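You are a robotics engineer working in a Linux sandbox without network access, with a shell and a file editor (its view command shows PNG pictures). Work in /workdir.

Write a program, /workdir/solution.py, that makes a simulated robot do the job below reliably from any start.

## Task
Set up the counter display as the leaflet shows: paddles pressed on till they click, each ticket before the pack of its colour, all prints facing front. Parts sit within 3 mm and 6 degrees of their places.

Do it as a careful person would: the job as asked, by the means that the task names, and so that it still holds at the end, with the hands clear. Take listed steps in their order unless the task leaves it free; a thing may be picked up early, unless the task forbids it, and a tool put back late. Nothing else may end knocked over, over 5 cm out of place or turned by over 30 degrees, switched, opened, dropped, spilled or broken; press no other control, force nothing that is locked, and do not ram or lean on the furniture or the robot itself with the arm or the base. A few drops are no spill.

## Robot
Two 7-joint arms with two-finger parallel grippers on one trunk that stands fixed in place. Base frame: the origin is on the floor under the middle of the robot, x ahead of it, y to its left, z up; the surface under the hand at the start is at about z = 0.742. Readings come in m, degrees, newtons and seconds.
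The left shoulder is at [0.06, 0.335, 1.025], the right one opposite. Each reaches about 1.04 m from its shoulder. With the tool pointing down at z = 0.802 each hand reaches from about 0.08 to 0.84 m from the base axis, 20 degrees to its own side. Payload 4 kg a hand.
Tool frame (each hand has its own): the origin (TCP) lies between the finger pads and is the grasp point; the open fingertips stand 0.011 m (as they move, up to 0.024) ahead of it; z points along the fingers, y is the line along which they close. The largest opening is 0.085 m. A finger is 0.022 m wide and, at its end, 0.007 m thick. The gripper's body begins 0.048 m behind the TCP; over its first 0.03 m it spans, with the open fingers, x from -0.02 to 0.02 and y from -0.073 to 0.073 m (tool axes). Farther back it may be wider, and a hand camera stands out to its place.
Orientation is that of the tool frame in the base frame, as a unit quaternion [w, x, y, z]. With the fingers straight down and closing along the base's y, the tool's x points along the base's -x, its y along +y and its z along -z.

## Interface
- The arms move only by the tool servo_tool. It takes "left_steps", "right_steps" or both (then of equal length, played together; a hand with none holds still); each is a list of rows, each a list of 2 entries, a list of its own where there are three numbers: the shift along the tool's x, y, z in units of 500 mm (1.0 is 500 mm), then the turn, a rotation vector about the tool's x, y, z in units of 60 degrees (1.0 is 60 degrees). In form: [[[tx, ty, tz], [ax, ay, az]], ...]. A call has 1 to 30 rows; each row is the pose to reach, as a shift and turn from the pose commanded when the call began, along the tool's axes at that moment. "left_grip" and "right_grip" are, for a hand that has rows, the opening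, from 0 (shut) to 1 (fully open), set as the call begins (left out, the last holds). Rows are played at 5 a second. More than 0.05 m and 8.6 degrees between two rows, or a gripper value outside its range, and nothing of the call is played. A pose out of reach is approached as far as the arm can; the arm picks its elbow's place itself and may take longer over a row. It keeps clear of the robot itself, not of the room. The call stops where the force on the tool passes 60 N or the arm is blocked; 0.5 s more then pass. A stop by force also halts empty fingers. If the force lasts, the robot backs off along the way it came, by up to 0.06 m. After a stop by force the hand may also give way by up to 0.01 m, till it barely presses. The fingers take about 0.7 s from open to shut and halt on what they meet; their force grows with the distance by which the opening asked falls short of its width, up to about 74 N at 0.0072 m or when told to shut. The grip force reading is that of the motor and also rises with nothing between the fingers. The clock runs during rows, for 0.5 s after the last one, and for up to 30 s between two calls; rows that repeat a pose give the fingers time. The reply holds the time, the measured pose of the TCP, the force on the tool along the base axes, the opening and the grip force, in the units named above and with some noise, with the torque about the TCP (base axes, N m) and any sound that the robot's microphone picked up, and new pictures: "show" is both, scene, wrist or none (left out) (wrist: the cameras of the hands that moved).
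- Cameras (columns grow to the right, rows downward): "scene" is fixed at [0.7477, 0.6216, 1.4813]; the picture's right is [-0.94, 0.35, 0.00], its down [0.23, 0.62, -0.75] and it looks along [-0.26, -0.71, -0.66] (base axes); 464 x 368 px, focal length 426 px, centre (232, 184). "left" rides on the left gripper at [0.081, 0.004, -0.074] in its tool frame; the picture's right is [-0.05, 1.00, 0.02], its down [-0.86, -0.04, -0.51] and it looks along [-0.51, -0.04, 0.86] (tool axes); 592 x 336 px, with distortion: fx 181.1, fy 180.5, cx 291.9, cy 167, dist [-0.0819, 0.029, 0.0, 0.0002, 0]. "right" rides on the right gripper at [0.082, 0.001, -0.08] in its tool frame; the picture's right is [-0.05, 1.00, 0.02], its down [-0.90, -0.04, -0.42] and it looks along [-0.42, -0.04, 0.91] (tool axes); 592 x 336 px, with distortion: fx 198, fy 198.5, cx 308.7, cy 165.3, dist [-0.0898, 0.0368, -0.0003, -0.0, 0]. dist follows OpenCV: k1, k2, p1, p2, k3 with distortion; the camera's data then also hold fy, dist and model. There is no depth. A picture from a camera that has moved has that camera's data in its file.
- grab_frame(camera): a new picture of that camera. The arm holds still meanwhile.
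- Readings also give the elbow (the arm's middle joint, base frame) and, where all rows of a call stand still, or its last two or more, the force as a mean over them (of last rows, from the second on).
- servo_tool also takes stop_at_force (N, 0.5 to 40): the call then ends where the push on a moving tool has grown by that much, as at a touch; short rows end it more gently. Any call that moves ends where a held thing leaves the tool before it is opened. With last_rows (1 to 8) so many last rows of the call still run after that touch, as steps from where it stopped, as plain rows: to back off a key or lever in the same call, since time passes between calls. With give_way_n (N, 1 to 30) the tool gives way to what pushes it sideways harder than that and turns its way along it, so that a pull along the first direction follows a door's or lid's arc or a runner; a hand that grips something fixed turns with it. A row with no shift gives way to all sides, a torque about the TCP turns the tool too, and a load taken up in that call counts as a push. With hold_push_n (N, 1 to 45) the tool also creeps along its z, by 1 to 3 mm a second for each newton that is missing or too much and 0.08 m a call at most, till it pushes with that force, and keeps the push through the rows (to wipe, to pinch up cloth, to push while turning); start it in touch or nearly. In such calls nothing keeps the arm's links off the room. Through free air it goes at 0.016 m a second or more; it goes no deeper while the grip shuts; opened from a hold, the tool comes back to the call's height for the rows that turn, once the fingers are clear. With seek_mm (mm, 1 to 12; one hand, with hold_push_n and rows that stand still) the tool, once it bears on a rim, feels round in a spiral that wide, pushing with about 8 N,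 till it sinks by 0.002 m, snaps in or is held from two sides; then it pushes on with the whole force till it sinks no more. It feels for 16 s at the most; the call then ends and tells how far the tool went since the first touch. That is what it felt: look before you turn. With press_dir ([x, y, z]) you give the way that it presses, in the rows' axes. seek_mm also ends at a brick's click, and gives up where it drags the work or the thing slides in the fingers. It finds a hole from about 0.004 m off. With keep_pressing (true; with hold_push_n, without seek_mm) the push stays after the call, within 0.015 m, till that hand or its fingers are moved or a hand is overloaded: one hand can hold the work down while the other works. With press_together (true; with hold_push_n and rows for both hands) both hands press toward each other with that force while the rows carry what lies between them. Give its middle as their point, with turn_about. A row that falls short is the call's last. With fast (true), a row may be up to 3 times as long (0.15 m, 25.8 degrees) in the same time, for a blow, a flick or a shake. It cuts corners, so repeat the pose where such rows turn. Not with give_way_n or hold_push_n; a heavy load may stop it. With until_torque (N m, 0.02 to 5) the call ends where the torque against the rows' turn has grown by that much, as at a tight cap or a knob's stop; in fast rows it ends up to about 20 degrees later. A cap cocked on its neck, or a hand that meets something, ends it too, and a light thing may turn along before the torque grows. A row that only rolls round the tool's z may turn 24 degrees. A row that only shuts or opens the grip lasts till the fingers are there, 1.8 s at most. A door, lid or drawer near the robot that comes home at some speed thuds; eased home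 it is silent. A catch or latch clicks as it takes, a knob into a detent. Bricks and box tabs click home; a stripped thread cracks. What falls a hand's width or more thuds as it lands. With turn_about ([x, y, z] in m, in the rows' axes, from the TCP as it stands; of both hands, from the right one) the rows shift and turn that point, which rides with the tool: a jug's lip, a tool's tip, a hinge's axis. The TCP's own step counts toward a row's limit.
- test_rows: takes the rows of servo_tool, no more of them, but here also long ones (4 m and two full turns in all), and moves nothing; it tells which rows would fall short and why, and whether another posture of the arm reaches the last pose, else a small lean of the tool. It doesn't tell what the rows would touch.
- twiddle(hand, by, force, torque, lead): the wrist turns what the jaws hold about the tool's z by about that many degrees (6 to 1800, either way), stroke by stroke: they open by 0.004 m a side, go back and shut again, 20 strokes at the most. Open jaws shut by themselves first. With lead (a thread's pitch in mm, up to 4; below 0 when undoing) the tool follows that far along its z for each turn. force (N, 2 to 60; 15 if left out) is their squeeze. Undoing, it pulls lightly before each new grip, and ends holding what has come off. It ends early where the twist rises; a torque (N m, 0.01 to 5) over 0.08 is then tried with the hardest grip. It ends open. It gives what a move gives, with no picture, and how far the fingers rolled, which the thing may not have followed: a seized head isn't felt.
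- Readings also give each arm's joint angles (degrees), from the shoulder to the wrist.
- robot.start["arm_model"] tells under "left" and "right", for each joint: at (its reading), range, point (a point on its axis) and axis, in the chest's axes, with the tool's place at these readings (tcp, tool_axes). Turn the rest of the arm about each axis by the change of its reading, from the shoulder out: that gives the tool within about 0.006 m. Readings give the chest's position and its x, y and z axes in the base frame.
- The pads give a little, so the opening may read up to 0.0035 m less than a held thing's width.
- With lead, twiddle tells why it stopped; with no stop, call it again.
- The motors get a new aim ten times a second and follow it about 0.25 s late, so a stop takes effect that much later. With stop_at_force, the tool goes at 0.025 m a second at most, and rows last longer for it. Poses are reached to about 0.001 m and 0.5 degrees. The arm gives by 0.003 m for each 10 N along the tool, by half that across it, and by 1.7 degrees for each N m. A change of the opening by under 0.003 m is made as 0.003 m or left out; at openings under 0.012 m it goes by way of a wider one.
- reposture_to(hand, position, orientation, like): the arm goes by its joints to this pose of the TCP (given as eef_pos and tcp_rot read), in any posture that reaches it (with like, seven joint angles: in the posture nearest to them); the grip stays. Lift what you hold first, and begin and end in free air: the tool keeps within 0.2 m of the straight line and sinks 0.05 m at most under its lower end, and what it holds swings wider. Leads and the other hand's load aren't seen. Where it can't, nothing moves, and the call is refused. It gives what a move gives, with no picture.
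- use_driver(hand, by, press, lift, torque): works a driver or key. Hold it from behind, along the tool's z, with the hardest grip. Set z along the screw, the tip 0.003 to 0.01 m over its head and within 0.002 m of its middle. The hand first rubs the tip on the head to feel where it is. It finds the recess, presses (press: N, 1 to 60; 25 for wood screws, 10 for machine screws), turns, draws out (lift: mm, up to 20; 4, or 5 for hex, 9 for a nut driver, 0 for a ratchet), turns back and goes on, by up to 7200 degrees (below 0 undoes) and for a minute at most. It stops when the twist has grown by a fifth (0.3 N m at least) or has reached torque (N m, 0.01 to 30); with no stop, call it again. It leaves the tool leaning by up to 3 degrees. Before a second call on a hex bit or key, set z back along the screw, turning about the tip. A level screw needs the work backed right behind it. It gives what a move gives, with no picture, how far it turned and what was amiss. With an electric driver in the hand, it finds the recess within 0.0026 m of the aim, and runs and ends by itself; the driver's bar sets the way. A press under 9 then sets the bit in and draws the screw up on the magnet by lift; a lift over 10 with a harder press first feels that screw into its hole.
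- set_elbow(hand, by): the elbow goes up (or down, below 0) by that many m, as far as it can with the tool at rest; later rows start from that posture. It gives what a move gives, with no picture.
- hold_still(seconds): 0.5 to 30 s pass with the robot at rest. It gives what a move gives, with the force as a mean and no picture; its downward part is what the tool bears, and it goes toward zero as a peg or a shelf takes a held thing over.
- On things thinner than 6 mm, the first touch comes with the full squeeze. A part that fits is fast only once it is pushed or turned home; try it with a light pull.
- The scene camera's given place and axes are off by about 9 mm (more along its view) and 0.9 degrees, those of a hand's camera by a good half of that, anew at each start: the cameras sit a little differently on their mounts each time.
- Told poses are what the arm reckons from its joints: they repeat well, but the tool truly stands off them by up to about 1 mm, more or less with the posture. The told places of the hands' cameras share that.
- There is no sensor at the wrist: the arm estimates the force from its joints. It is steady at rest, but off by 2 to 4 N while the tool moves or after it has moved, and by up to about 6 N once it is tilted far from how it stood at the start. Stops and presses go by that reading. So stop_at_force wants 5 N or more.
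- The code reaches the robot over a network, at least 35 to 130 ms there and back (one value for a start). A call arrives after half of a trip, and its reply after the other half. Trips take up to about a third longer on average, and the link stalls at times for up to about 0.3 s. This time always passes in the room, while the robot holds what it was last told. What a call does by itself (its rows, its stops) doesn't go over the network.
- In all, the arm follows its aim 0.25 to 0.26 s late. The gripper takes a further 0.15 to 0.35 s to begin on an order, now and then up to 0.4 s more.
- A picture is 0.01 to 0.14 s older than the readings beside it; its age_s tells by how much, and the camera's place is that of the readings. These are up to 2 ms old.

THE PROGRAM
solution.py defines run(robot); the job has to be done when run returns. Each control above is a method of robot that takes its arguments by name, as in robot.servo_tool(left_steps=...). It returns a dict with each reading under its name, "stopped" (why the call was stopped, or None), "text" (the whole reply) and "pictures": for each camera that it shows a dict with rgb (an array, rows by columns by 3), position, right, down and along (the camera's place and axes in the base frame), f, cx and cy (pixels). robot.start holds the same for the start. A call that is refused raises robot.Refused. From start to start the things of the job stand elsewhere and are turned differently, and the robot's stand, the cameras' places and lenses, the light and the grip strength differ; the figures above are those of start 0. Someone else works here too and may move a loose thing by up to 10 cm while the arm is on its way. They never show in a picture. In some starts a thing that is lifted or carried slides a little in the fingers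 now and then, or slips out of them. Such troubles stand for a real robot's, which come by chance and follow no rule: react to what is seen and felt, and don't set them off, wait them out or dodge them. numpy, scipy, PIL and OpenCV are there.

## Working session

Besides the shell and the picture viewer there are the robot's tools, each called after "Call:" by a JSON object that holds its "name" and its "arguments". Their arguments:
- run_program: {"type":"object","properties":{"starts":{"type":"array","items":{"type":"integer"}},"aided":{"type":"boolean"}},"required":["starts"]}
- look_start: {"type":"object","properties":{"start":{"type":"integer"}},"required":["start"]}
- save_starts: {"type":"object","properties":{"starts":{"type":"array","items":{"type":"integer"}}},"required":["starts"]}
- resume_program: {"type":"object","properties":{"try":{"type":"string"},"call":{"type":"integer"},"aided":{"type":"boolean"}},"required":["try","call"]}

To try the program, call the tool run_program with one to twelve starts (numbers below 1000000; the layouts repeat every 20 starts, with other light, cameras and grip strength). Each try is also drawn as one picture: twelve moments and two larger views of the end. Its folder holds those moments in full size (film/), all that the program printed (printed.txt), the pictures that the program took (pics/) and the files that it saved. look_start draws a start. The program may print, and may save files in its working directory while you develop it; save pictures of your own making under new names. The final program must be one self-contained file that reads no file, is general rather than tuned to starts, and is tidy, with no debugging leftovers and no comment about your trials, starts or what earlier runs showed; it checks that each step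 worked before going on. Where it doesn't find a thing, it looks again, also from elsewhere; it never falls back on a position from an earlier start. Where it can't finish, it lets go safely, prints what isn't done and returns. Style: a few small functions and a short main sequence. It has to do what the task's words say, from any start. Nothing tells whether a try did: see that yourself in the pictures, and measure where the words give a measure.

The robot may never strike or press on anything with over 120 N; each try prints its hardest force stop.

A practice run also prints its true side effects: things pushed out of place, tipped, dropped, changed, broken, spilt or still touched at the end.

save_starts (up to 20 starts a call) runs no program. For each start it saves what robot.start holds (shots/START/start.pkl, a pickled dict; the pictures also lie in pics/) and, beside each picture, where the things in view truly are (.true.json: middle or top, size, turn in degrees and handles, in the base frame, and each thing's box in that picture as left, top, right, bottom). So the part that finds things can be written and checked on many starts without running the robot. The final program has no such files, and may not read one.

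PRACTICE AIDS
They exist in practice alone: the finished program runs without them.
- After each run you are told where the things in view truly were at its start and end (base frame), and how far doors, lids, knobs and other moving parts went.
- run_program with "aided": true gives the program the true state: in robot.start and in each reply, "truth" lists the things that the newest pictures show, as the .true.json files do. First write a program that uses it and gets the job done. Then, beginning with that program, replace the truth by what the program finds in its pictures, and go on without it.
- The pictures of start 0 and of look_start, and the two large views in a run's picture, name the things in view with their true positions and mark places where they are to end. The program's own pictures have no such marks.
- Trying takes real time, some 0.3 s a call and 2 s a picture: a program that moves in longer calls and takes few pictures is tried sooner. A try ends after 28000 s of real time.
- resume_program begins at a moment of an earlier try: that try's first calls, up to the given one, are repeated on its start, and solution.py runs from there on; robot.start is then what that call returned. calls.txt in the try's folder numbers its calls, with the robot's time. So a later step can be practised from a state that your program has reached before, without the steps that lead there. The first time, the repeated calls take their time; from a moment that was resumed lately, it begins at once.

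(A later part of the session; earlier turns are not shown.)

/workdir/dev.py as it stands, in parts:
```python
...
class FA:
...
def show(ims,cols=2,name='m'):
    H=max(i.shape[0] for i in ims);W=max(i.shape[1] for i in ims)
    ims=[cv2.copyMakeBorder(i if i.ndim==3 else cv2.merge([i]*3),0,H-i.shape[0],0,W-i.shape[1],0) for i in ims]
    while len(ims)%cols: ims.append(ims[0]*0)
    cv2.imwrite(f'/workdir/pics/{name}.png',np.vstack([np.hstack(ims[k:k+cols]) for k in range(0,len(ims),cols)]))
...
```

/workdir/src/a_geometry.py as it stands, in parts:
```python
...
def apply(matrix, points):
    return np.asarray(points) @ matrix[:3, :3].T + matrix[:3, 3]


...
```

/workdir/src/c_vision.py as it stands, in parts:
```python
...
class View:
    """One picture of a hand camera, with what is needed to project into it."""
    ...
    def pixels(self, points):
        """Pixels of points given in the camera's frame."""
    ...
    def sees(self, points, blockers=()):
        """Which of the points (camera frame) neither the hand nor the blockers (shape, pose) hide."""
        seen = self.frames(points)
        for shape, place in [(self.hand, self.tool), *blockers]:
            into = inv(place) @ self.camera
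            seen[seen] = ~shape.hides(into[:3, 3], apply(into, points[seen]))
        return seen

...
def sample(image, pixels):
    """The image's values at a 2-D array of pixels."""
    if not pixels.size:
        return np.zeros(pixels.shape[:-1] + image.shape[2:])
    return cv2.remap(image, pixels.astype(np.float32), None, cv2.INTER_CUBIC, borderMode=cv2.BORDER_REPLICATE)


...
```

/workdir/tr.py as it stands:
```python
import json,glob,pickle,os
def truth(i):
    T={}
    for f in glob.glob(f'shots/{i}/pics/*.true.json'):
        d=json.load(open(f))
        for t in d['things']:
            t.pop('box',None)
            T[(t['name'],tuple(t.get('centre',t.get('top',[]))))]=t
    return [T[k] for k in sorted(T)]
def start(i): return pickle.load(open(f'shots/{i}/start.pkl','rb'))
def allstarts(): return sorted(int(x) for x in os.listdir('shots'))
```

```bash
cd /workdir; d=$(ls -d runs/*_start5|tail -1); cat $d/log.txt; head -8 $d/calls.txt | cut -c1-150; tail -1 $d/calls.txt | cut -c1-100
```

```text
right [ 330.  -520.  1024.9] [-97.7  26.5 -88.  103.9  27.4  76.8 -86.9] [ 2.8 -1.6  7.4 -1.9 -1.1 -1.9  4.9] [-0.4 -0.1  0.1]
left [449.9 -35.  878.1] [ 16.7  37.7 -47.4 111.6  76.9  38.8  92.8] [ -7.    4.7 -10.7  -0.4   6.7   6.6  -3.5] [-0.7 -0.2 -1. ]
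left [550.  -57.3 852.7] [ 29.5  59.7 -12.1  46.6   0.9  81.3 125.6] [-0.7 -0.1 -0.7  0.7  0.9 -0.5  0.3] [ 0.2 -0.1 -0.4]
left [510.8 -60.1 858.1] [40.6 48.1 -0.5 68.   0.7 63.9 50.4] [-0.6 -0.6 -0.5  1.2  0.7 -0.6 -0.3] [-0.6  0.9 -0.4]
left [501.  -71.4 858.1] [ 42.3  48.2   0.3  67.8  -0.2  64.1 -15. ] [-0.4 -0.5  0.3  1.1 -0.2 -0.5  0.7] [-0.3  0.4 -0.7]
left [523.5 -69.3 867.9] [ 36.7  49.7   0.4  63.4  -8.9  67.3 -86.2] [-0.4 -0.5  0.4  1.2 -0.3 -0.5  0.7] [ 0.2  0.3 -0.3]
left [ 330.   520.  1024.9] [-98.2  26.6 -88.6 104.2  27.5  76.6 -87.2] [ 2.9 -1.4  7.3 -1.8 -1.  -2.   4.5] [-0.1 -0.6  0.2]
right [441.6 -82.9 877.5] [ -5.7  42.7 -70.3 125.2  88.9  54.7  75.7] [ -5.1   9.6 -11.7  -0.6   5.3  12.3  -1.8] [-0.4  0.4 -0.2]
right [554.4 -86.4 851. ] [ 14.1  49.2 -13.5  70.3   0.5  68.4 125.6] [ -7.3   0.5 -13.5   0.7  10.5  -1.1  -7. ] [ 0.5 -0.4  0.1]
right [520.5 -90.4 857. ] [ 18.8  40.2 -14.4  86.7  11.6  54.6  43.1] [ -9.1   0.7 -14.4   0.6  11.6   0.2  -8.8] [ 0.3 -0.7 -0.8]
right [501.8 -85.8 857. ] [ 20.3  38.5 -13.9  89.8  10.8  53.  -23.1] [ -9.    0.6 -13.9   0.5  10.8   0.2  -8.6] [-0.2  0.1  0.5]
right [509.3 -82.6 867. ] [ 15.5  38.8 -13.6  87.8   0.5  54.2 -91.6] [ -8.9   0.7 -13.6   0.4  10.3  -0.8  -7.6] [ 0.1 -0.3 -0.4]
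calibrated 0.7331195552328229 [ -3.4  -1.    6.4   0.   -0.1  13.5  -0.2  -0.    1.8  -6.3   4.  -11.3   0.2  -0.9  11.    5.7   1.5  -2.7 -21.2]
right [ 681.7  -89.9 1021.1] [ 17.2  31.7 -18.2  80.4  39.5  43.9 126.6] [-1.2  0.1 -0.9  0.3  0.7 -0.4 -0.3] [ 0.6 -0.2  0.2]
right [ 443.9 -370.3  966.8] [-69.2  33.1 -89.3 116.3  46.4  56.  140.1] [ 2.   2.7  2.4 -1.4  2.7  0.7  0.2] [-0.   0.8  0.1]
right [ 502.2 -308.3  966.8] [-23.   31.6 -55.   96.1  42.4  72.8  65.9] [ 1.2  0.6  2.8 -1.2 -0.3 -0.8  1.8] [ 0.9 -0.1 -0. ]
right [ 580.4 -341.9  966.8] [ 3.5 41.6 -0.6 62.1  9.2 88.9 34.9] [-0.9 -0.1 -0.6  0.3  0.5  0.1  0.4] [ 0.1  0.3 -0. ]
right [ 557.5 -425.   971.5] [-20.8  37.9 -13.2  68.4   2.4  83.6 -20.1] [ 0.2  0.   1.8  0.1 -1.  -0.2  1.9] [-0.6  1.1  0. ]
right [ 494.1 -451.3  966.8] [-55.1  33.9 -47.9  89.2  10.2  67.5 -91.5] [ 2.2 -0.1  4.7 -1.1 -2.1 -0.4  3.2] [-0.1  0.6 -0.1]
left [443.5 244.5 968.8] [-44.5  33.9 -88.4 114.7  51.1  61.7 115.2] [ 1.8  3.2  1.6 -1.4  3.1  1.3 -0.6] [ 0.2 -0.1 -0.1]
left [487.  171.6 968.8] [ -0.7  34.4 -50.4  89.2  40.1  78.6  52. ] [ 0.9  0.5  2.2 -0.8 -0.3 -0.8  1.3] [-0.3 -0.1  0.1]
left [552.5 191.3 973.5] [19.2 37.4  0.  67.6  6.  84.1 19.4] [-0.6 -0.3  0.   0.5  0.2 -0.3  0.5] [ 0.1  0.1 -0.2]
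left [584.  271.3 968.8] [ -3.6  43.5 -11.9  58.9  -0.5  90.4 -35.9] [ 0.2  0.1  1.6 -0.2 -0.8  0.   1.2] [-0.1 -0.   0.8]
left [509.8 312.7 968.8] [ -42.1   32.7  -53.3   93.4   12.7   62.1 -111. ] [ 1.6  1.   3.  -1.7 -0.5  0.2  2. ] [ 0.7  0.1 -0.1]
1 15.0 s reposture_to
2 16.0 s servo_tool
3 19.0 s reposture_to
4 20.3 s servo_tool
5 20.4 s grab_frame
6 22.1 s servo_tool
7 26.0 s reposture_to
8 27.6 s servo_tool
77 172.2 s grab_frame
```

Call:
{"name": "run_program", "arguments": {"starts": [1,2,4,7,9,10,11,13,14,16,17,18], "aided": true}}

```text
start 1: the program ran to its end; ended at 187 s after 77 calls; force stops 0; side effects: none; picture: runs/008_start1/film.png
truly, at the start (base frame, m): divider middle [0.507, 0.211, 0.776], turned 106.0 degrees; divider middle [0.518, 0.192, 0.776], turned 107.0 degrees; divider middle [0.523, 0.144, 0.776], turned 107.0 degrees; divider middle [0.541, 0.118, 0.776], turned 108.0 degrees; cell pack middle [0.545, -0.488, 0.788], turned 109.0 degrees; orange ticket middle [0.437, -0.411, 0.77], turned 106.0 degrees; tea light pack middle [0.545, -0.398, 0.786], turned -85.0 degrees; green ticket middle [0.491, -0.564, 0.77], turned 105.0 degrees; night bulb pack middle [0.579, -0.568, 0.789], turned 34.0 degrees; blue ticket middle [0.447, -0.481, 0.77], turned 109.0 degrees; front fence middle [0.668, 0.178, 0.766], turned 108.0 degrees; header sign middle [0.657, -0.455, 0.825], turned -79.0 degrees; paddle middle [0.52, 0.053, 0.773], turned -46.0 degrees; paddle middle [0.544, 0.024, 0.764], turned -35.0 degrees; paddle middle [0.624, 0.07, 0.773], turned -75.0 degrees; divider board middle [0.58, 0.15, 0.751], turned -72.0 degrees
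truly, at the end (base frame, m): divider middle [0.507, 0.211, 0.776], turned 106.0 degrees; divider middle [0.518, 0.192, 0.776], turned 107.0 degrees; divider middle [0.523, 0.144, 0.776], turned 107.0 degrees; divider middle [0.541, 0.118, 0.776], turned 108.0 degrees; cell pack middle [0.545, -0.488, 0.788], turned 109.0 degrees; orange ticket middle [0.437, -0.411, 0.77], turned 106.0 degrees; tea light pack middle [0.545, -0.398, 0.786], turned -85.0 degrees; green ticket middle [0.491, -0.564, 0.77], turned 105.0 degrees; night bulb pack middle [0.579, -0.568, 0.789], turned 34.0 degrees; blue ticket middle [0.447, -0.481, 0.77], turned 109.0 degrees; front fence middle [0.668, 0.178, 0.766], turned 108.0 degrees; header sign middle [0.657, -0.455, 0.825], turned -79.0 degrees; paddle middle [0.52, 0.053, 0.773], turned -46.0 degrees; paddle middle [0.544, 0.024, 0.764], turned -35.0 degrees; paddle middle [0.624, 0.07, 0.773], turned -75.0 degrees; goods board middle [0.563, -0.473, 0.759], turned -79.0 degrees
10 [ 586.6 -164.4  752.4] -76.70143211972123 0.0009278787031807745

start 2: the program ran to its end; ended at 195 s after 77 calls; force stops 0; side effects: none; picture: runs/008_start2/film.png
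truly, at the start (base frame, m): divider middle [0.605, 0.341, 0.769], turned 75.0 degrees; divider middle [0.616, 0.31, 0.769], turned 76.0 degrees; divider middle [0.606, 0.271, 0.769], turned 76.0 degrees; divider middle [0.596, 0.232, 0.769], turned 76.0 degrees; cell pack middle [0.55, -0.388, 0.781], turned -113.0 degrees; orange ticket middle [0.529, -0.275, 0.763], turned -123.0 degrees; tea light pack middle [0.61, -0.286, 0.779], turned -53.0 degrees; green ticket middle [0.478, -0.402, 0.763], turned -124.0 degrees; night bulb pack middle [0.515, -0.454, 0.783], turned -90.0 degrees; blue ticket middle [0.467, -0.355, 0.763], turned 78.0 degrees; front fence middle [0.741, 0.216, 0.759], turned 76.0 degrees; header sign middle [0.679, -0.435, 0.82], turned -127.0 degrees; paddle middle [0.55, 0.16, 0.756], turned -109.0 degrees; paddle middle [0.598, 0.172, 0.756], turned -56.0 degrees; paddle middle [0.659, 0.173, 0.766], turned 73.0 degrees; divider board middle [0.648, 0.24, 0.742], turned -104.0 degrees
truly, at the end (base frame, m): divider middle [0.605, 0.341, 0.769], turned 75.0 degrees; divider middle [0.616, 0.31, 0.769], turned 76.0 degrees; divider middle [0.606, 0.271, 0.769], turned 76.0 degrees; divider middle [0.596, 0.232, 0.769], turned 76.0 degrees; cell pack middle [0.55, -0.388, 0.781], turned -113.0 degrees; orange ticket middle [0.529, -0.275, 0.763], turned -123.0 degrees; tea light pack middle [0.61, -0.286, 0.779], turned -53.0 degrees; green ticket middle [0.478, -0.402, 0.763], turned -124.0 degrees; night bulb pack middle [0.515, -0.454, 0.783], turned -90.0 degrees; blue ticket middle [0.467, -0.355, 0.763], turned 78.0 degrees; front fence middle [0.741, 0.216, 0.759], turned 76.0 degrees; header sign middle [0.679, -0.435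, 0.82], turned -127.0 degrees; paddle middle [0.55, 0.16, 0.756], turned -109.0 degrees; paddle middle [0.598, 0.172, 0.756], turned -56.0 degrees; paddle middle [0.659, 0.173, 0.766], turned 73.0 degrees; goods board middle [0.58, -0.382, 0.751], turned -114.0 degrees
10 [621.9 -59.4 744.9] -108.6746269066882 0.0009531003794775337

start 4: the program ran to its end; ended at 180 s after 77 calls; force stops 0; side effects: none; picture: runs/008_start4/film.png
truly, at the start (base frame, m): divider middle [0.492, 0.452, 0.768], turned 96.0 degrees; divider middle [0.488, 0.386, 0.768], turned 95.0 degrees; divider middle [0.517, 0.344, 0.768], turned 95.0 degrees; divider middle [0.502, 0.318, 0.768], turned 95.0 degrees; cell pack middle [0.672, -0.265, 0.781], turned -106.0 degrees; orange ticket middle [0.546, -0.217, 0.762], turned 95.0 degrees; tea light pack middle [0.633, -0.197, 0.779], turned -168.0 degrees; green ticket middle [0.551, -0.288, 0.762], turned 85.0 degrees; night bulb pack middle [0.672, -0.337, 0.783], turned 19.0 degrees; blue ticket middle [0.586, -0.348, 0.762], turned 87.0 degrees; front fence middle [0.66, 0.339, 0.759], turned 93.0 degrees; header sign middle [0.77, -0.252, 0.82], turned -84.0 degrees; paddle middle [0.458, 0.234, 0.765], turned -106.0 degrees; paddle middle [0.539, 0.242, 0.765], turned -154.0 degrees; paddle middle [0.598, 0.23, 0.756], turned -85.0 degrees; divider board middle [0.549, 0.343, 0.742], turned -85.0 degrees
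truly, at the end (base frame, m): divider middle [0.492, 0.452, 0.768], turned 96.0 degrees; divider middle [0.488, 0.386, 0.768], turned 95.0 degrees; divider middle [0.517, 0.344, 0.768], turned 95.0 degrees; divider middle [0.502, 0.318, 0.768], turned 95.0 degrees; cell pack middle [0.672, -0.265, 0.781], turned -106.0 degrees; orange ticket middle [0.546, -0.217, 0.762], turned 95.0 degrees; tea light pack middle [0.633, -0.197, 0.779], turned -168.0 degrees; green ticket middle [0.551, -0.288, 0.762], turned 85.0 degrees; night bulb pack middle [0.672, -0.337, 0.783], turned 19.0 degrees; blue ticket middle [0.586, -0.348, 0.762], turned 87.0 degrees; front fence middle [0.66, 0.339, 0.759], turned 93.0 degrees; header sign middle [0.77, -0.252, 0.82], turned -84.0 degrees; paddle middle [0.458, 0.234, 0.765], turned -106.0 degrees; paddle middle [0.539, 0.242, 0.765], turned -154.0 degrees; paddle middle [0.598, 0.23, 0.756], turned -85.0 degrees; divider board middle [0.549, 0.343, 0.742], turned -85.0 degrees
10 [614.4  41.8 743.7] -77.75269741324217 0.0009655152237068781

start 7: the program crashed; ended at 78 s after 31 calls; force stops 0; side effects: none; picture: runs/008_start7/film.png
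truly, at the start (base frame, m): divider middle [0.59, 0.391, 0.778], turned 99.0 degrees; divider middle [0.607, 0.337, 0.778], turned 102.0 degrees; divider middle [0.624, 0.285, 0.778], turned 100.0 degrees; divider middle [0.637, 0.239, 0.778], turned 111.0 degrees; cell pack middle [0.719, -0.347, 0.79], turned 145.0 degrees; orange ticket middle [0.631, -0.282, 0.773], turned 95.0 degrees; tea light pack middle [0.704, -0.274, 0.788], turned -36.0 degrees; green ticket middle [0.653, -0.342, 0.773], turned 105.0 degrees; night bulb pack middle [0.746, -0.441, 0.792], turned -148.0 degrees; blue ticket middle [0.669, -0.446, 0.773], turned 110.0 degrees; front fence middle [0.755, 0.308, 0.769], turned 102.0 degrees; header sign middle [0.826, -0.322, 0.827], turned -77.0 degrees; paddle middle [0.597, 0.183, 0.766], turned 85.0 degrees; paddle middle [0.647, 0.156, 0.766], turned -89.0 degrees; paddle middle [0.687, 0.222, 0.775], turned -165.0 degrees; divider board middle [0.664, 0.289, 0.753], turned -78.0 degrees
truly, at the end (base frame, m): divider middle [0.59, 0.391, 0.778], turned 99.0 degrees; divider middle [0.607, 0.337, 0.778], turned 102.0 degrees; cell pack middle [0.719, -0.347, 0.79], turned 145.0 degrees; orange ticket middle [0.631, -0.282, 0.773], turned 95.0 degrees; tea light pack middle [0.704, -0.274, 0.788], turned -36.0 degrees; green ticket middle [0.653, -0.342, 0.773], turned 105.0 degrees; night bulb pack middle [0.746, -0.441, 0.792], turned -148.0 degrees; blue ticket middle [0.669, -0.446, 0.773], turned 110.0 degrees; front fence middle [0.755, 0.308, 0.769], turned 102.0 degrees; header sign middle [0.826, -0.322, 0.827], turned -77.0 degrees; paddle middle [0.597, 0.183, 0.766], turned 85.0 degrees; paddle middle [0.647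, 0.156, 0.766], turned -89.0 degrees; paddle middle [0.687, 0.222, 0.775], turned -165.0 degrees; display base middle [0.676, -0.011, 0.763], turned -67.0 degrees; goods board middle [0.734, -0.344, 0.762], turned -77.0 degrees; divider board middle [0.664, 0.289, 0.753], turned -78.0 degrees
Traceback (most recent call last):
  File "solution.py", line 614, in run
    seen+=calibration_views(arm,shape,base)
          ~~~~~~~~~~~~~~~~~^^^^^^^^^^^^^^^^
  File "solution.py", line 566, in calibration_views
    arm.travel(arm.gaze(middle, ahead + arm.outward * yaw, distance, pitch), middle[2] + OVER_ALL)
    ~~~~~~~~~~^^^^^^^^^^^^^^^^^^^^^^^^^^^^^^^^^^^^^^^^^^^^^^^^^^^^^^^^^^^^^^^^^^^^^^^^^^^^^^^^^^^^
  File "solution.py", line 608, in travel
    ot(s,T,h);log(s.side,T[:3,3]*1000,s.joints,s.joints-s.posture(T)[1],(s.tool-T)[:3,3]*1000)
    ~~^^^^^^^
  File "solution.py", line 504, in travel
    raise Trouble(f"out of the {self.side} hand's reach")
<run_path>.Trouble: out of the right hand's reach

start 9: the program ran to its end; ended at 174 s after 77 calls; force stops 0; side effects: none; picture: runs/008_start9/film.png
truly, at the start (base frame, m): divider middle [0.527, 0.346, 0.778], turned 63.0 degrees; divider middle [0.507, 0.289, 0.778], turned 62.0 degrees; divider middle [0.492, 0.277, 0.778], turned 63.0 degrees; divider middle [0.468, 0.264, 0.778], turned 56.0 degrees; cell pack middle [0.396, -0.358, 0.79], turned -180.0 degrees; orange ticket middle [0.337, -0.48, 0.772], turned 107.0 degrees; tea light pack middle [0.377, -0.273, 0.788], turned 18.0 degrees; green ticket middle [0.356, -0.391, 0.772], turned 106.0 degrees; night bulb pack middle [0.449, -0.442, 0.791], turned 65.0 degrees; blue ticket middle [0.305, -0.34, 0.772], turned 109.0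 degrees; front fence middle [0.607, 0.197, 0.769], turned 63.0 degrees; header sign middle [0.519, -0.349, 0.827], turned -77.0 degrees; paddle middle [0.396, 0.199, 0.775], turned 156.0 degrees; paddle middle [0.459, 0.203, 0.775], turned -135.0 degrees; paddle middle [0.516, 0.162, 0.775], turned 121.0 degrees; divider board middle [0.525, 0.238, 0.753], turned -117.0 degrees
truly, at the end (base frame, m): divider middle [0.527, 0.346, 0.778], turned 63.0 degrees; divider middle [0.507, 0.289, 0.778], turned 62.0 degrees; divider middle [0.492, 0.277, 0.778], turned 63.0 degrees; divider middle [0.468, 0.264, 0.778], turned 56.0 degrees; cell pack middle [0.396, -0.358, 0.79], turned -180.0 degrees; orange ticket middle [0.337, -0.48, 0.772], turned 107.0 degrees; tea light pack middle [0.377, -0.273, 0.788], turned 18.0 degrees; green ticket middle [0.356, -0.391, 0.772], turned 106.0 degrees; night bulb pack middle [0.449, -0.442, 0.791], turned 65.0 degrees; blue ticket middle [0.305, -0.34, 0.772], turned 109.0 degrees; front fence middle [0.607, 0.197, 0.769], turned 63.0 degrees; header sign middle [0.519, -0.349, 0.827], turned -77.0 degrees; paddle middle [0.396, 0.199, 0.775], turned 156.0 degrees; paddle middle [0.459, 0.203, 0.775], turned -135.0 degrees; paddle middle [0.516, 0.162, 0.775], turned 121.0 degrees; goods board middle [0.427, -0.371, 0.761], turned -77.0 degrees
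10 [489.  -66.6 755.3] -98.07782120715137 0.0009128134104575194

start 10: the program ran to its end; ended at 215 s after 77 calls; force stops 0; side effects: none; picture: runs/008_start10/film.png
truly, at the start (base frame, m): divider middle [0.618, 0.252, 0.766], turned 103.0 degrees; divider middle [0.624, 0.231, 0.766], turned 99.0 degrees; divider middle [0.634, 0.192, 0.766], turned 109.0 degrees; divider middle [0.642, 0.124, 0.766], turned 100.0 degrees; cell pack middle [0.645, -0.435, 0.778], turned 29.0 degrees; orange ticket middle [0.538, -0.472, 0.76], turned 64.0 degrees; tea light pack middle [0.652, -0.379, 0.776], turned 36.0 degrees; green ticket middle [0.598, -0.363, 0.76], turned 78.0 degrees; night bulb pack middle [0.606, -0.529, 0.779], turned -31.0 degrees; blue ticket middle [0.549, -0.413, 0.76], turned -103.0 degrees; front fence middle [0.777, 0.188, 0.756], turned 103.0 degrees; header sign middle [0.753, -0.48, 0.815], turned -107.0 degrees; paddle middle [0.617, 0.045, 0.754], turned -114.0 degrees; paddle middle [0.673, 0.078, 0.763], turned -66.0 degrees; paddle middle [0.741, 0.075, 0.763], turned 141.0 degrees; goods board middle [0.659, -0.452, 0.749], turned -107.0 degrees
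truly, at the end (base frame, m): divider middle [0.618, 0.252, 0.766], turned 103.0 degrees; divider middle [0.624, 0.231, 0.766], turned 99.0 degrees; divider middle [0.634, 0.192, 0.766], turned 109.0 degrees; divider middle [0.642, 0.124, 0.766], turned 100.0 degrees; cell pack middle [0.645, -0.435, 0.778], turned 29.0 degrees; orange ticket middle [0.538, -0.472, 0.76], turned 64.0 degrees; tea light pack middle [0.652, -0.379, 0.776], turned 36.0 degrees; green ticket middle [0.598, -0.363, 0.76], turned 78.0 degrees; night bulb pack middle [0.606, -0.529, 0.779], turned -31.0 degrees; blue ticket middle [0.549, -0.413, 0.76], turned -103.0 degrees; front fence middle [0.777, 0.188, 0.756], turned 103.0 degrees; header sign middle [0.753, -0.48, 0.815], turned -107.0 degrees; paddle middle [0.617, 0.045, 0.754], turned -114.0 degrees; paddle middle [0.673, 0.078, 0.763], turned -66.0 degrees; paddle middle [0.741, 0.075, 0.763], turned 141.0 degrees; goods board middle [0.659, -0.452, 0.749], turned -107.0 degrees
10 [ 679.8 -121.2  743.1] -78.07413214607111 0.0009184904794626949

start 11: the program ran to its end; ended at 185 s after 77 calls; force stops 0; side effects: none; picture: runs/008_start11/film.png
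truly, at the start (base frame, m): divider middle [0.53, 0.285, 0.772], turned 84.0 degrees; divider middle [0.527, 0.253, 0.772], turned 82.0 degrees; divider middle [0.523, 0.194, 0.772], turned 84.0 degrees; divider middle [0.519, 0.156, 0.772], turned 84.0 degrees; cell pack middle [0.569, -0.478, 0.784], turned -35.0 degrees; orange ticket middle [0.479, -0.379, 0.766], turned 99.0 degrees; tea light pack middle [0.557, -0.38, 0.782], turned -62.0 degrees; green ticket middle [0.465, -0.468, 0.766], turned 96.0 degrees; night bulb pack middle [0.544, -0.538, 0.785], turned 116.0 degrees; blue ticket middle [0.486, -0.525, 0.766], turned -97.0 degrees; front fence middle [0.659, 0.16, 0.763], turned 84.0 degrees; header sign middle [0.656, -0.448, 0.821], turned -84.0 degrees; paddle middle [0.481, 0.103, 0.769], turned -167.0 degrees; paddle middle [0.526, 0.091, 0.769], turned 84.0 degrees; paddle middle [0.567, 0.093, 0.76], turned -29.0 degrees; goods board middle [0.561, -0.458, 0.755], turned -84.0 degrees
truly, at the end (base frame, m): divider middle [0.53, 0.285, 0.772], turned 84.0 degrees; divider middle [0.527, 0.253, 0.772], turned 82.0 degrees; divider middle [0.523, 0.194, 0.772], turned 84.0 degrees; divider middle [0.519, 0.156, 0.772], turned 84.0 degrees; cell pack middle [0.569, -0.478, 0.784], turned -35.0 degrees; orange ticket middle [0.479, -0.379, 0.766], turned 99.0 degrees; tea light pack middle [0.557, -0.38, 0.782], turned -62.0 degrees; green ticket middle [0.465, -0.468, 0.766], turned 96.0 degrees; night bulb pack middle [0.544, -0.538, 0.785], turned 116.0 degrees; blue ticket middle [0.486, -0.525, 0.766], turned -97.0 degrees; front fence middle [0.659, 0.16, 0.763], turned 84.0 degrees; header sign middle [0.656, -0.448, 0.821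], turned -84.0 degrees; paddle middle [0.481, 0.103, 0.769], turned -167.0 degrees; paddle middle [0.526, 0.091, 0.769], turned 84.0 degrees; paddle middle [0.567, 0.093, 0.76], turned -29.0 degrees; divider board middle [0.567, 0.17, 0.747], turned -96.0 degrees
10 [ 570.  -129.8  749. ] -145.13654528929666 0.0009156810634028614

start 13: the program ran to its end; ended at 172 s after 77 calls; force stops 0; side effects: none; picture: runs/008_start13/film.png
truly, at the start (base frame, m): divider middle [0.459, 0.352, 0.78], turned 111.0 degrees; divider middle [0.473, 0.315, 0.78], turned -69.0 degrees; divider middle [0.487, 0.278, 0.78], turned -69.0 degrees; divider middle [0.501, 0.241, 0.78], turned -69.0 degrees; cell pack middle [0.655, -0.317, 0.792], turned 86.0 degrees; orange ticket middle [0.585, -0.4, 0.774], turned 73.0 degrees; tea light pack middle [0.666, -0.236, 0.79], turned -107.0 degrees; green ticket middle [0.564, -0.244, 0.774], turned 98.0 degrees; night bulb pack middle [0.662, -0.413, 0.794], turned 51.0 degrees; blue ticket middle [0.591, -0.313, 0.774], turned 98.0 degrees; front fence middle [0.627, 0.309, 0.771], turned 111.0 degrees; header sign middle [0.77, -0.324, 0.83], turned -92.0 degrees; paddle middle [0.472, 0.173, 0.777], turned 102.0 degrees; paddle middle [0.537, 0.171, 0.777], turned -87.0 degrees; paddle middle [0.569, 0.213, 0.777], turned 92.0 degrees; divider board middle [0.539, 0.276, 0.755], turned -69.0 degrees
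truly, at the end (base frame, m): divider middle [0.459, 0.352, 0.78], turned 111.0 degrees; divider middle [0.473, 0.315, 0.78], turned -69.0 degrees; divider middle [0.487, 0.278, 0.78], turned -69.0 degrees; divider middle [0.501, 0.241, 0.78], turned -69.0 degrees; cell pack middle [0.655, -0.317, 0.792], turned 86.0 degrees; orange ticket middle [0.585, -0.4, 0.774], turned 73.0 degrees; tea light pack middle [0.666, -0.236, 0.79], turned -107.0 degrees; green ticket middle [0.564, -0.244, 0.774], turned 98.0 degrees; night bulb pack middle [0.662, -0.413, 0.794], turned 51.0 degrees; blue ticket middle [0.591, -0.313, 0.774], turned 98.0 degrees; front fence middle [0.627, 0.309, 0.771], turned 111.0 degrees; header sign middle [0.77, -0.324, 0.83], turned -92.0 degrees; paddle middle [0.472, 0.173, 0.777], turned 102.0 degrees; paddle middle [0.537, 0.171, 0.777], turned -87.0 degrees; paddle middle [0.569, 0.213, 0.777], turned 92.0 degrees; divider board middle [0.539, 0.276, 0.755], turned -69.0 degrees
10 [607.8 -10.1 756.5] -76.01831577 0.000932351504798074

start 14: the program crashed; ended at 15 s after 5 calls; force stops 0; side effects: none; picture: runs/008_start14/film.png
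truly, at the start (base frame, m): divider middle [0.481, 0.176, 0.782], turned 81.0 degrees; divider middle [0.481, 0.096, 0.782], turned 65.0 degrees; divider middle [0.469, 0.065, 0.782], turned 80.0 degrees; divider middle [0.452, 0.041, 0.782], turned 77.0 degrees; cell pack middle [0.447, -0.531, 0.795], turned -96.0 degrees; orange ticket middle [0.33, -0.613, 0.777], turned -94.0 degrees; tea light pack middle [0.41, -0.444, 0.793], turned 23.0 degrees; green ticket middle [0.34, -0.459, 0.777], turned 86.0 degrees; night bulb pack middle [0.404, -0.638, 0.796], turned -90.0 degrees; blue ticket middle [0.357, -0.517, 0.777], turned 90.0 degrees; front fence middle [0.597, 0.029, 0.773], turned 77.0 degrees; header sign middle [0.537, -0.549, 0.833], turned -94.0 degrees; paddle middle [0.368, -0.006, 0.77], turned 169.0 degrees; paddle middle [0.46, -0.022, 0.779], turned -37.0 degrees; paddle middle [0.519, -0.037, 0.779], turned 147.0 degrees; goods board middle [0.436, -0.543, 0.765], turned -94.0 degrees
truly, at the end (base frame, m): divider middle [0.481, 0.176, 0.782], turned 81.0 degrees; divider middle [0.481, 0.096, 0.782], turned 65.0 degrees; divider middle [0.469, 0.065, 0.782], turned 80.0 degrees; divider middle [0.452, 0.041, 0.782], turned 77.0 degrees; cell pack middle [0.447, -0.531, 0.795], turned -96.0 degrees; orange ticket middle [0.33, -0.613, 0.777], turned -94.0 degrees; tea light pack middle [0.41, -0.444, 0.793], turned 23.0 degrees; green ticket middle [0.34, -0.459, 0.777], turned 86.0 degrees; night bulb pack middle [0.404, -0.638, 0.796], turned -90.0 degrees; blue ticket middle [0.357, -0.517, 0.777], turned 90.0 degrees; front fence middle [0.597, 0.029, 0.773], turned 77.0 degrees; header sign middle [0.537, -0.549, 0.833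], turned -94.0 degrees; paddle middle [0.368, -0.006, 0.77], turned 169.0 degrees; paddle middle [0.46, -0.022, 0.779], turned -37.0 degrees; paddle middle [0.519, -0.037, 0.779], turned 147.0 degrees; display base middle [0.47, -0.239, 0.767], turned -104.0 degrees
Traceback (most recent call last):
  File "solution.py", line 614, in run
    seen+=calibration_views(arm,shape,base)
          ~~~~~~~~~~~~~~~~~^^^^^^^^^^^^^^^^
  File "solution.py", line 566, in calibration_views
    arm.travel(arm.gaze(middle, ahead + arm.outward * yaw, distance, pitch), middle[2] + OVER_ALL)
    ~~~~~~~~~~^^^^^^^^^^^^^^^^^^^^^^^^^^^^^^^^^^^^^^^^^^^^^^^^^^^^^^^^^^^^^^^^^^^^^^^^^^^^^^^^^^^^
  File "solution.py", line 608, in travel
    ot(s,T,h);log(s.side,T[:3,3]*1000,s.joints,s.joints-s.posture(T)[1],(s.tool-T)[:3,3]*1000)
    ~~^^^^^^^
  File "solution.py", line 504, in travel
    raise Trouble(f"out of the {self.side} hand's reach")
<run_path>.Trouble: out of the left hand's reach

start 16: the program ran to its end; ended at 177 s after 77 calls; force stops 0; side effects: none; picture: runs/008_start16/film.png
truly, at the start (base frame, m): divider middle [0.374, 0.374, 0.781], turned 103.0 degrees; divider middle [0.379, 0.321, 0.781], turned 104.0 degrees; divider middle [0.381, 0.294, 0.781], turned 101.0 degrees; divider middle [0.398, 0.241, 0.781], turned 104.0 degrees; cell pack middle [0.582, -0.3, 0.794], turned -15.0 degrees; orange ticket middle [0.52, -0.401, 0.775], turned 83.0 degrees; tea light pack middle [0.561, -0.219, 0.792], turned -3.0 degrees; green ticket middle [0.467, -0.249, 0.775], turned 98.0 degrees; night bulb pack middle [0.609, -0.414, 0.796], turned -48.0 degrees; blue ticket middle [0.51, -0.336, 0.775], turned 103.0 degrees; front fence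 middle [0.517, 0.296, 0.771], turned 103.0 degrees; header sign middle [0.695, -0.304, 0.833], turned -82.0 degrees; paddle middle [0.376, 0.148, 0.778], turned 107.0 degrees; paddle middle [0.438, 0.183, 0.778], turned 102.0 degrees; paddle middle [0.474, 0.21, 0.769], turned -176.0 degrees; goods board middle [0.595, -0.318, 0.764], turned -82.0 degrees
truly, at the end (base frame, m): divider middle [0.374, 0.374, 0.781], turned 103.0 degrees; divider middle [0.379, 0.321, 0.781], turned 104.0 degrees; divider middle [0.381, 0.294, 0.781], turned 101.0 degrees; divider middle [0.398, 0.241, 0.781], turned 104.0 degrees; cell pack middle [0.582, -0.3, 0.794], turned -15.0 degrees; orange ticket middle [0.52, -0.401, 0.775], turned 83.0 degrees; tea light pack middle [0.561, -0.219, 0.792], turned -3.0 degrees; green ticket middle [0.467, -0.249, 0.775], turned 98.0 degrees; night bulb pack middle [0.609, -0.414, 0.796], turned -48.0 degrees; blue ticket middle [0.51, -0.336, 0.775], turned 103.0 degrees; front fence middle [0.517, 0.296, 0.771], turned 103.0 degrees; header sign middle [0.695, -0.304, 0.833], turned -82.0 degrees; paddle middle [0.376, 0.148, 0.778], turned 107.0 degrees; paddle middle [0.438, 0.183, 0.778], turned 102.0 degrees; paddle middle [0.474, 0.21, 0.769], turned -176.0 degrees; divider board middle [0.441, 0.273, 0.755], turned -76.0 degrees
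10 [509.1 -13.6 757.6] -73.75582750309032 0.0009625236642041018

start 17: the program ran to its end; ended at 180 s after 77 calls; force stops 0; side effects: none; picture: runs/008_start17/film.png
truly, at the start (base frame, m): divider middle [0.492, 0.411, 0.784], turned 92.0 degrees; divider middle [0.494, 0.384, 0.784], turned 88.0 degrees; divider middle [0.49, 0.358, 0.784], turned 83.0 degrees; divider middle [0.492, 0.304, 0.784], turned 88.0 degrees; cell pack middle [0.569, -0.307, 0.796], turned 172.0 degrees; orange ticket middle [0.468, -0.299, 0.778], turned -81.0 degrees; tea light pack middle [0.568, -0.219, 0.794], turned 180.0 degrees; green ticket middle [0.483, -0.357, 0.778], turned 80.0 degrees; night bulb pack middle [0.575, -0.367, 0.798], turned -62.0 degrees; blue ticket middle [0.468, -0.236, 0.778], turned -67.0 degrees; front fence middle [0.636, 0.32, 0.774], turned 88.0 degrees; header sign middle [0.685, -0.269, 0.834], turned -83.0 degrees; paddle middle [0.46, 0.235, 0.771], turned 177.0 degrees; paddle middle [0.504, 0.259, 0.781], turned 65.0 degrees; paddle middle [0.569, 0.265, 0.781], turned -103.0 degrees; divider board middle [0.54, 0.323, 0.758], turned -92.0 degrees
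truly, at the end (base frame, m): divider middle [0.492, 0.411, 0.784], turned 92.0 degrees; divider middle [0.494, 0.384, 0.784], turned 88.0 degrees; divider middle [0.49, 0.358, 0.784], turned 83.0 degrees; divider middle [0.492, 0.304, 0.784], turned 88.0 degrees; cell pack middle [0.569, -0.307, 0.796], turned 172.0 degrees; orange ticket middle [0.468, -0.299, 0.778], turned -81.0 degrees; tea light pack middle [0.568, -0.219, 0.794], turned 180.0 degrees; green ticket middle [0.483, -0.357, 0.778], turned 80.0 degrees; night bulb pack middle [0.575, -0.367, 0.798], turned -62.0 degrees; blue ticket middle [0.468, -0.236, 0.778], turned -67.0 degrees; front fence middle [0.636, 0.32, 0.774], turned 88.0 degrees; header sign middle [0.685, -0.269, 0.834], turned -83.0 degrees; paddle middle [0.46, 0.235, 0.771], turned 177.0 degrees; paddle middle [0.504, 0.259, 0.781], turned 65.0 degrees; paddle middle [0.569, 0.265, 0.781], turned -103.0 degrees; divider board middle [0.54, 0.323, 0.758], turned -92.0 degrees
10 [570.4  12.  759.9] -81.09322555517373 0.0009441264693168551

start 18: the program ran to its end; ended at 172 s after 77 calls; force stops 0; side effects: none; picture: runs/008_start18/film.png
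truly, at the start (base frame, m): divider middle [0.528, 0.289, 0.77], turned 80.0 degrees; divider middle [0.523, 0.26, 0.77], turned 78.0 degrees; divider middle [0.507, 0.24, 0.77], turned 84.0 degrees; divider middle [0.507, 0.18, 0.77], turned 78.0 degrees; cell pack middle [0.396, -0.407, 0.783], turned 83.0 degrees; orange ticket middle [0.316, -0.421, 0.765], turned -88.0 degrees; tea light pack middle [0.437, -0.309, 0.781], turned 141.0 degrees; green ticket middle [0.334, -0.474, 0.765], turned 76.0 degrees; night bulb pack middle [0.421, -0.481, 0.785], turned 133.0 degrees; blue ticket middle [0.319, -0.319, 0.765], turned -85.0 degrees; front fence middle [0.654, 0.171, 0.761], turned 78.0 degrees; header sign middle [0.528, -0.412, 0.822], turned -93.0 degrees; paddle middle [0.452, 0.142, 0.768], turned 88.0 degrees; paddle middle [0.499, 0.122, 0.768], turned 85.0 degrees; paddle middle [0.586, 0.109, 0.758], turned -144.0 degrees; divider board middle [0.558, 0.19, 0.744], turned -102.0 degrees
truly, at the end (base frame, m): divider middle [0.528, 0.289, 0.77], turned 80.0 degrees; divider middle [0.523, 0.26, 0.77], turned 78.0 degrees; divider middle [0.507, 0.24, 0.77], turned 84.0 degrees; divider middle [0.507, 0.18, 0.77], turned 78.0 degrees; cell pack middle [0.396, -0.407, 0.783], turned 83.0 degrees; orange ticket middle [0.316, -0.421, 0.765], turned -88.0 degrees; tea light pack middle [0.437, -0.309, 0.781], turned 141.0 degrees; green ticket middle [0.334, -0.474, 0.765], turned 76.0 degrees; night bulb pack middle [0.421, -0.481, 0.785], turned 133.0 degrees; blue ticket middle [0.319, -0.319, 0.765], turned -85.0 degrees; front fence middle [0.654, 0.171, 0.761], turned 78.0 degrees; header sign middle [0.528, -0.412, 0.822], turned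 -93.0 degrees; paddle middle [0.452, 0.142, 0.768], turned 88.0 degrees; paddle middle [0.499, 0.122, 0.768], turned 85.0 degrees; paddle middle [0.586, 0.109, 0.758], turned -144.0 degrees; goods board middle [0.428, -0.406, 0.753], turned -93.0 degrees
10 [508.3 -96.7 746.4] -98.61240171819809 0.0009606964823445808
```

```bash
cd /workdir; cat >> dev.py <<'E'
from tr import truth
def log(*a): pass
def loadd(f):
    d=pickle.load(open(f,'rb'));arms={s:FA(s) for s in('left','right')};V=[]
    for s in arms: arms[s].mount_error=d['me'][s];arms[s].grey=np.full(3,110,'f4')
    for side,lens,tool,*g in d['views']:
        a=arms[side];a.tool=tool;a.gap=g[0] if g else .085;V.append(View(a,lens))
    return types.SimpleNamespace(base=d['base'],scale=d['scale'],V=V,arms=arms,n=int(f.split('start')[1].split('/')[0]),raw=d)
def datas(pat='00[78]'): return sorted(glob.glob(f'/workdir/runs/{pat}_start*/data.pkl'),key=lambda f:int(f.split('start')[1].split('/')[0]))
E
cat > t2.py <<'E'
from dev import *
ims=[]
for f in datas():
    d=loadd(f);ims.append(d.V[10].lens['rgb'][::-1,::-1,::-1][60:320,100:500])
    o=[]
    for name in('paddle','cell pack','tea light pack','night bulb pack','header sign','teeth','wood'):
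        P=[np.r_[t['centre'][:2],t['foot_top_z'][1]-(.01 if name!='paddle' else .042)] for t in truth(d.n%20) if t['name']==name and t['tilt']<9]
        if name=='teeth':P=apply(d.base,np.array([(x,y,15) for x in(-64,0,64) for y in(-54,63)])*d.scale)
        if name=='wood':P=apply(d.base,np.array([(x,125,-10) for x in(-40,0,40)])*d.scale)
        c=[]
        for v in d.V[5:]:
            if v.arm.side!=('left' if name=='paddle' else 'right'):continue
            q=apply(inv(v.camera),np.array(P));q=q[v.sees(q)]
            if len(q):c+=list(sample(v.rgb,v.pixels(q)[None])[0])
        h=cv2.cvtColor(np.median(c,0).astype('f4')[None,None],cv2.COLOR_RGB2HSV)[0,0];o.append(f'{h[0]:3.0f} {h[1]:.2f} {h[2]:3.0f} |')
    print(f'{d.n:2}',*o)
show(ims,4)
E
python3 t2.py
```

```text
 1  81 0.28  58 |  17 0.67 254 | 135 0.37 138 | 218 0.47 167 |   7 0.63 148 | 333 0.07 159 |  33 0.45 177 |
 2  50 0.46  72 |  22 0.64 199 | 142 0.45 124 | 215 0.59 147 |  28 0.32 181 | 220 0.08 141 |  47 0.40 134 |
 4  36 0.92  55 |  22 0.73 222 | 146 0.49 135 | 216 0.67 179 | 359 0.77 140 | 212 0.14 145 |  38 0.31 191 |
 5  39 0.29  93 |  23 0.61 235 | 147 0.50 172 | 211 0.55 190 |  10 0.79 155 | 202 0.11 180 |  50 0.29 207 |
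 6  43 0.48  75 |  27 0.73 212 | 149 0.59 146 | 215 0.68 205 |   6 0.64 147 | 213 0.15 153 |  32 0.32 196 |
 9  48 0.62  91 |  28 0.76 225 | 141 0.43 152 | 218 0.57 210 |  10 0.78 131 | 203 0.08 157 |  35 0.34 170 |
10  36 0.56  80 |  26 0.71 179 | 146 0.55 115 | 216 0.65 156 |   6 0.65 126 | 202 0.16 149 |  43 0.34 141 |
11  41 0.63  85 |  16 0.68 231 | 139 0.58 152 | 211 0.69 194 |  10 0.63 117 | 200 0.19 161 |  39 0.29 157 |
13  61 0.43  72 |  29 0.71 254 | 145 0.52 177 | 216 0.60 232 |   6 0.55 146 | 205 0.06 173 |  33 0.35 218 |
16  41 0.83 107 |  29 0.69 227 | 144 0.51 157 | 211 0.58 192 |   5 0.68 132 | 170 0.13 172 |  51 0.33 174 |
17  40 0.68  47 |  24 0.75 185 | 149 0.50 112 | 219 0.60 156 |   7 0.56 101 | 226 0.13 126 |  24 0.32 143 |
18  45 0.71  87 |  17 0.57 195 | 131 0.42 134 | 211 0.58 167 |   9 0.85 127 | 202 0.05 140 |  47 0.43 160 |
```

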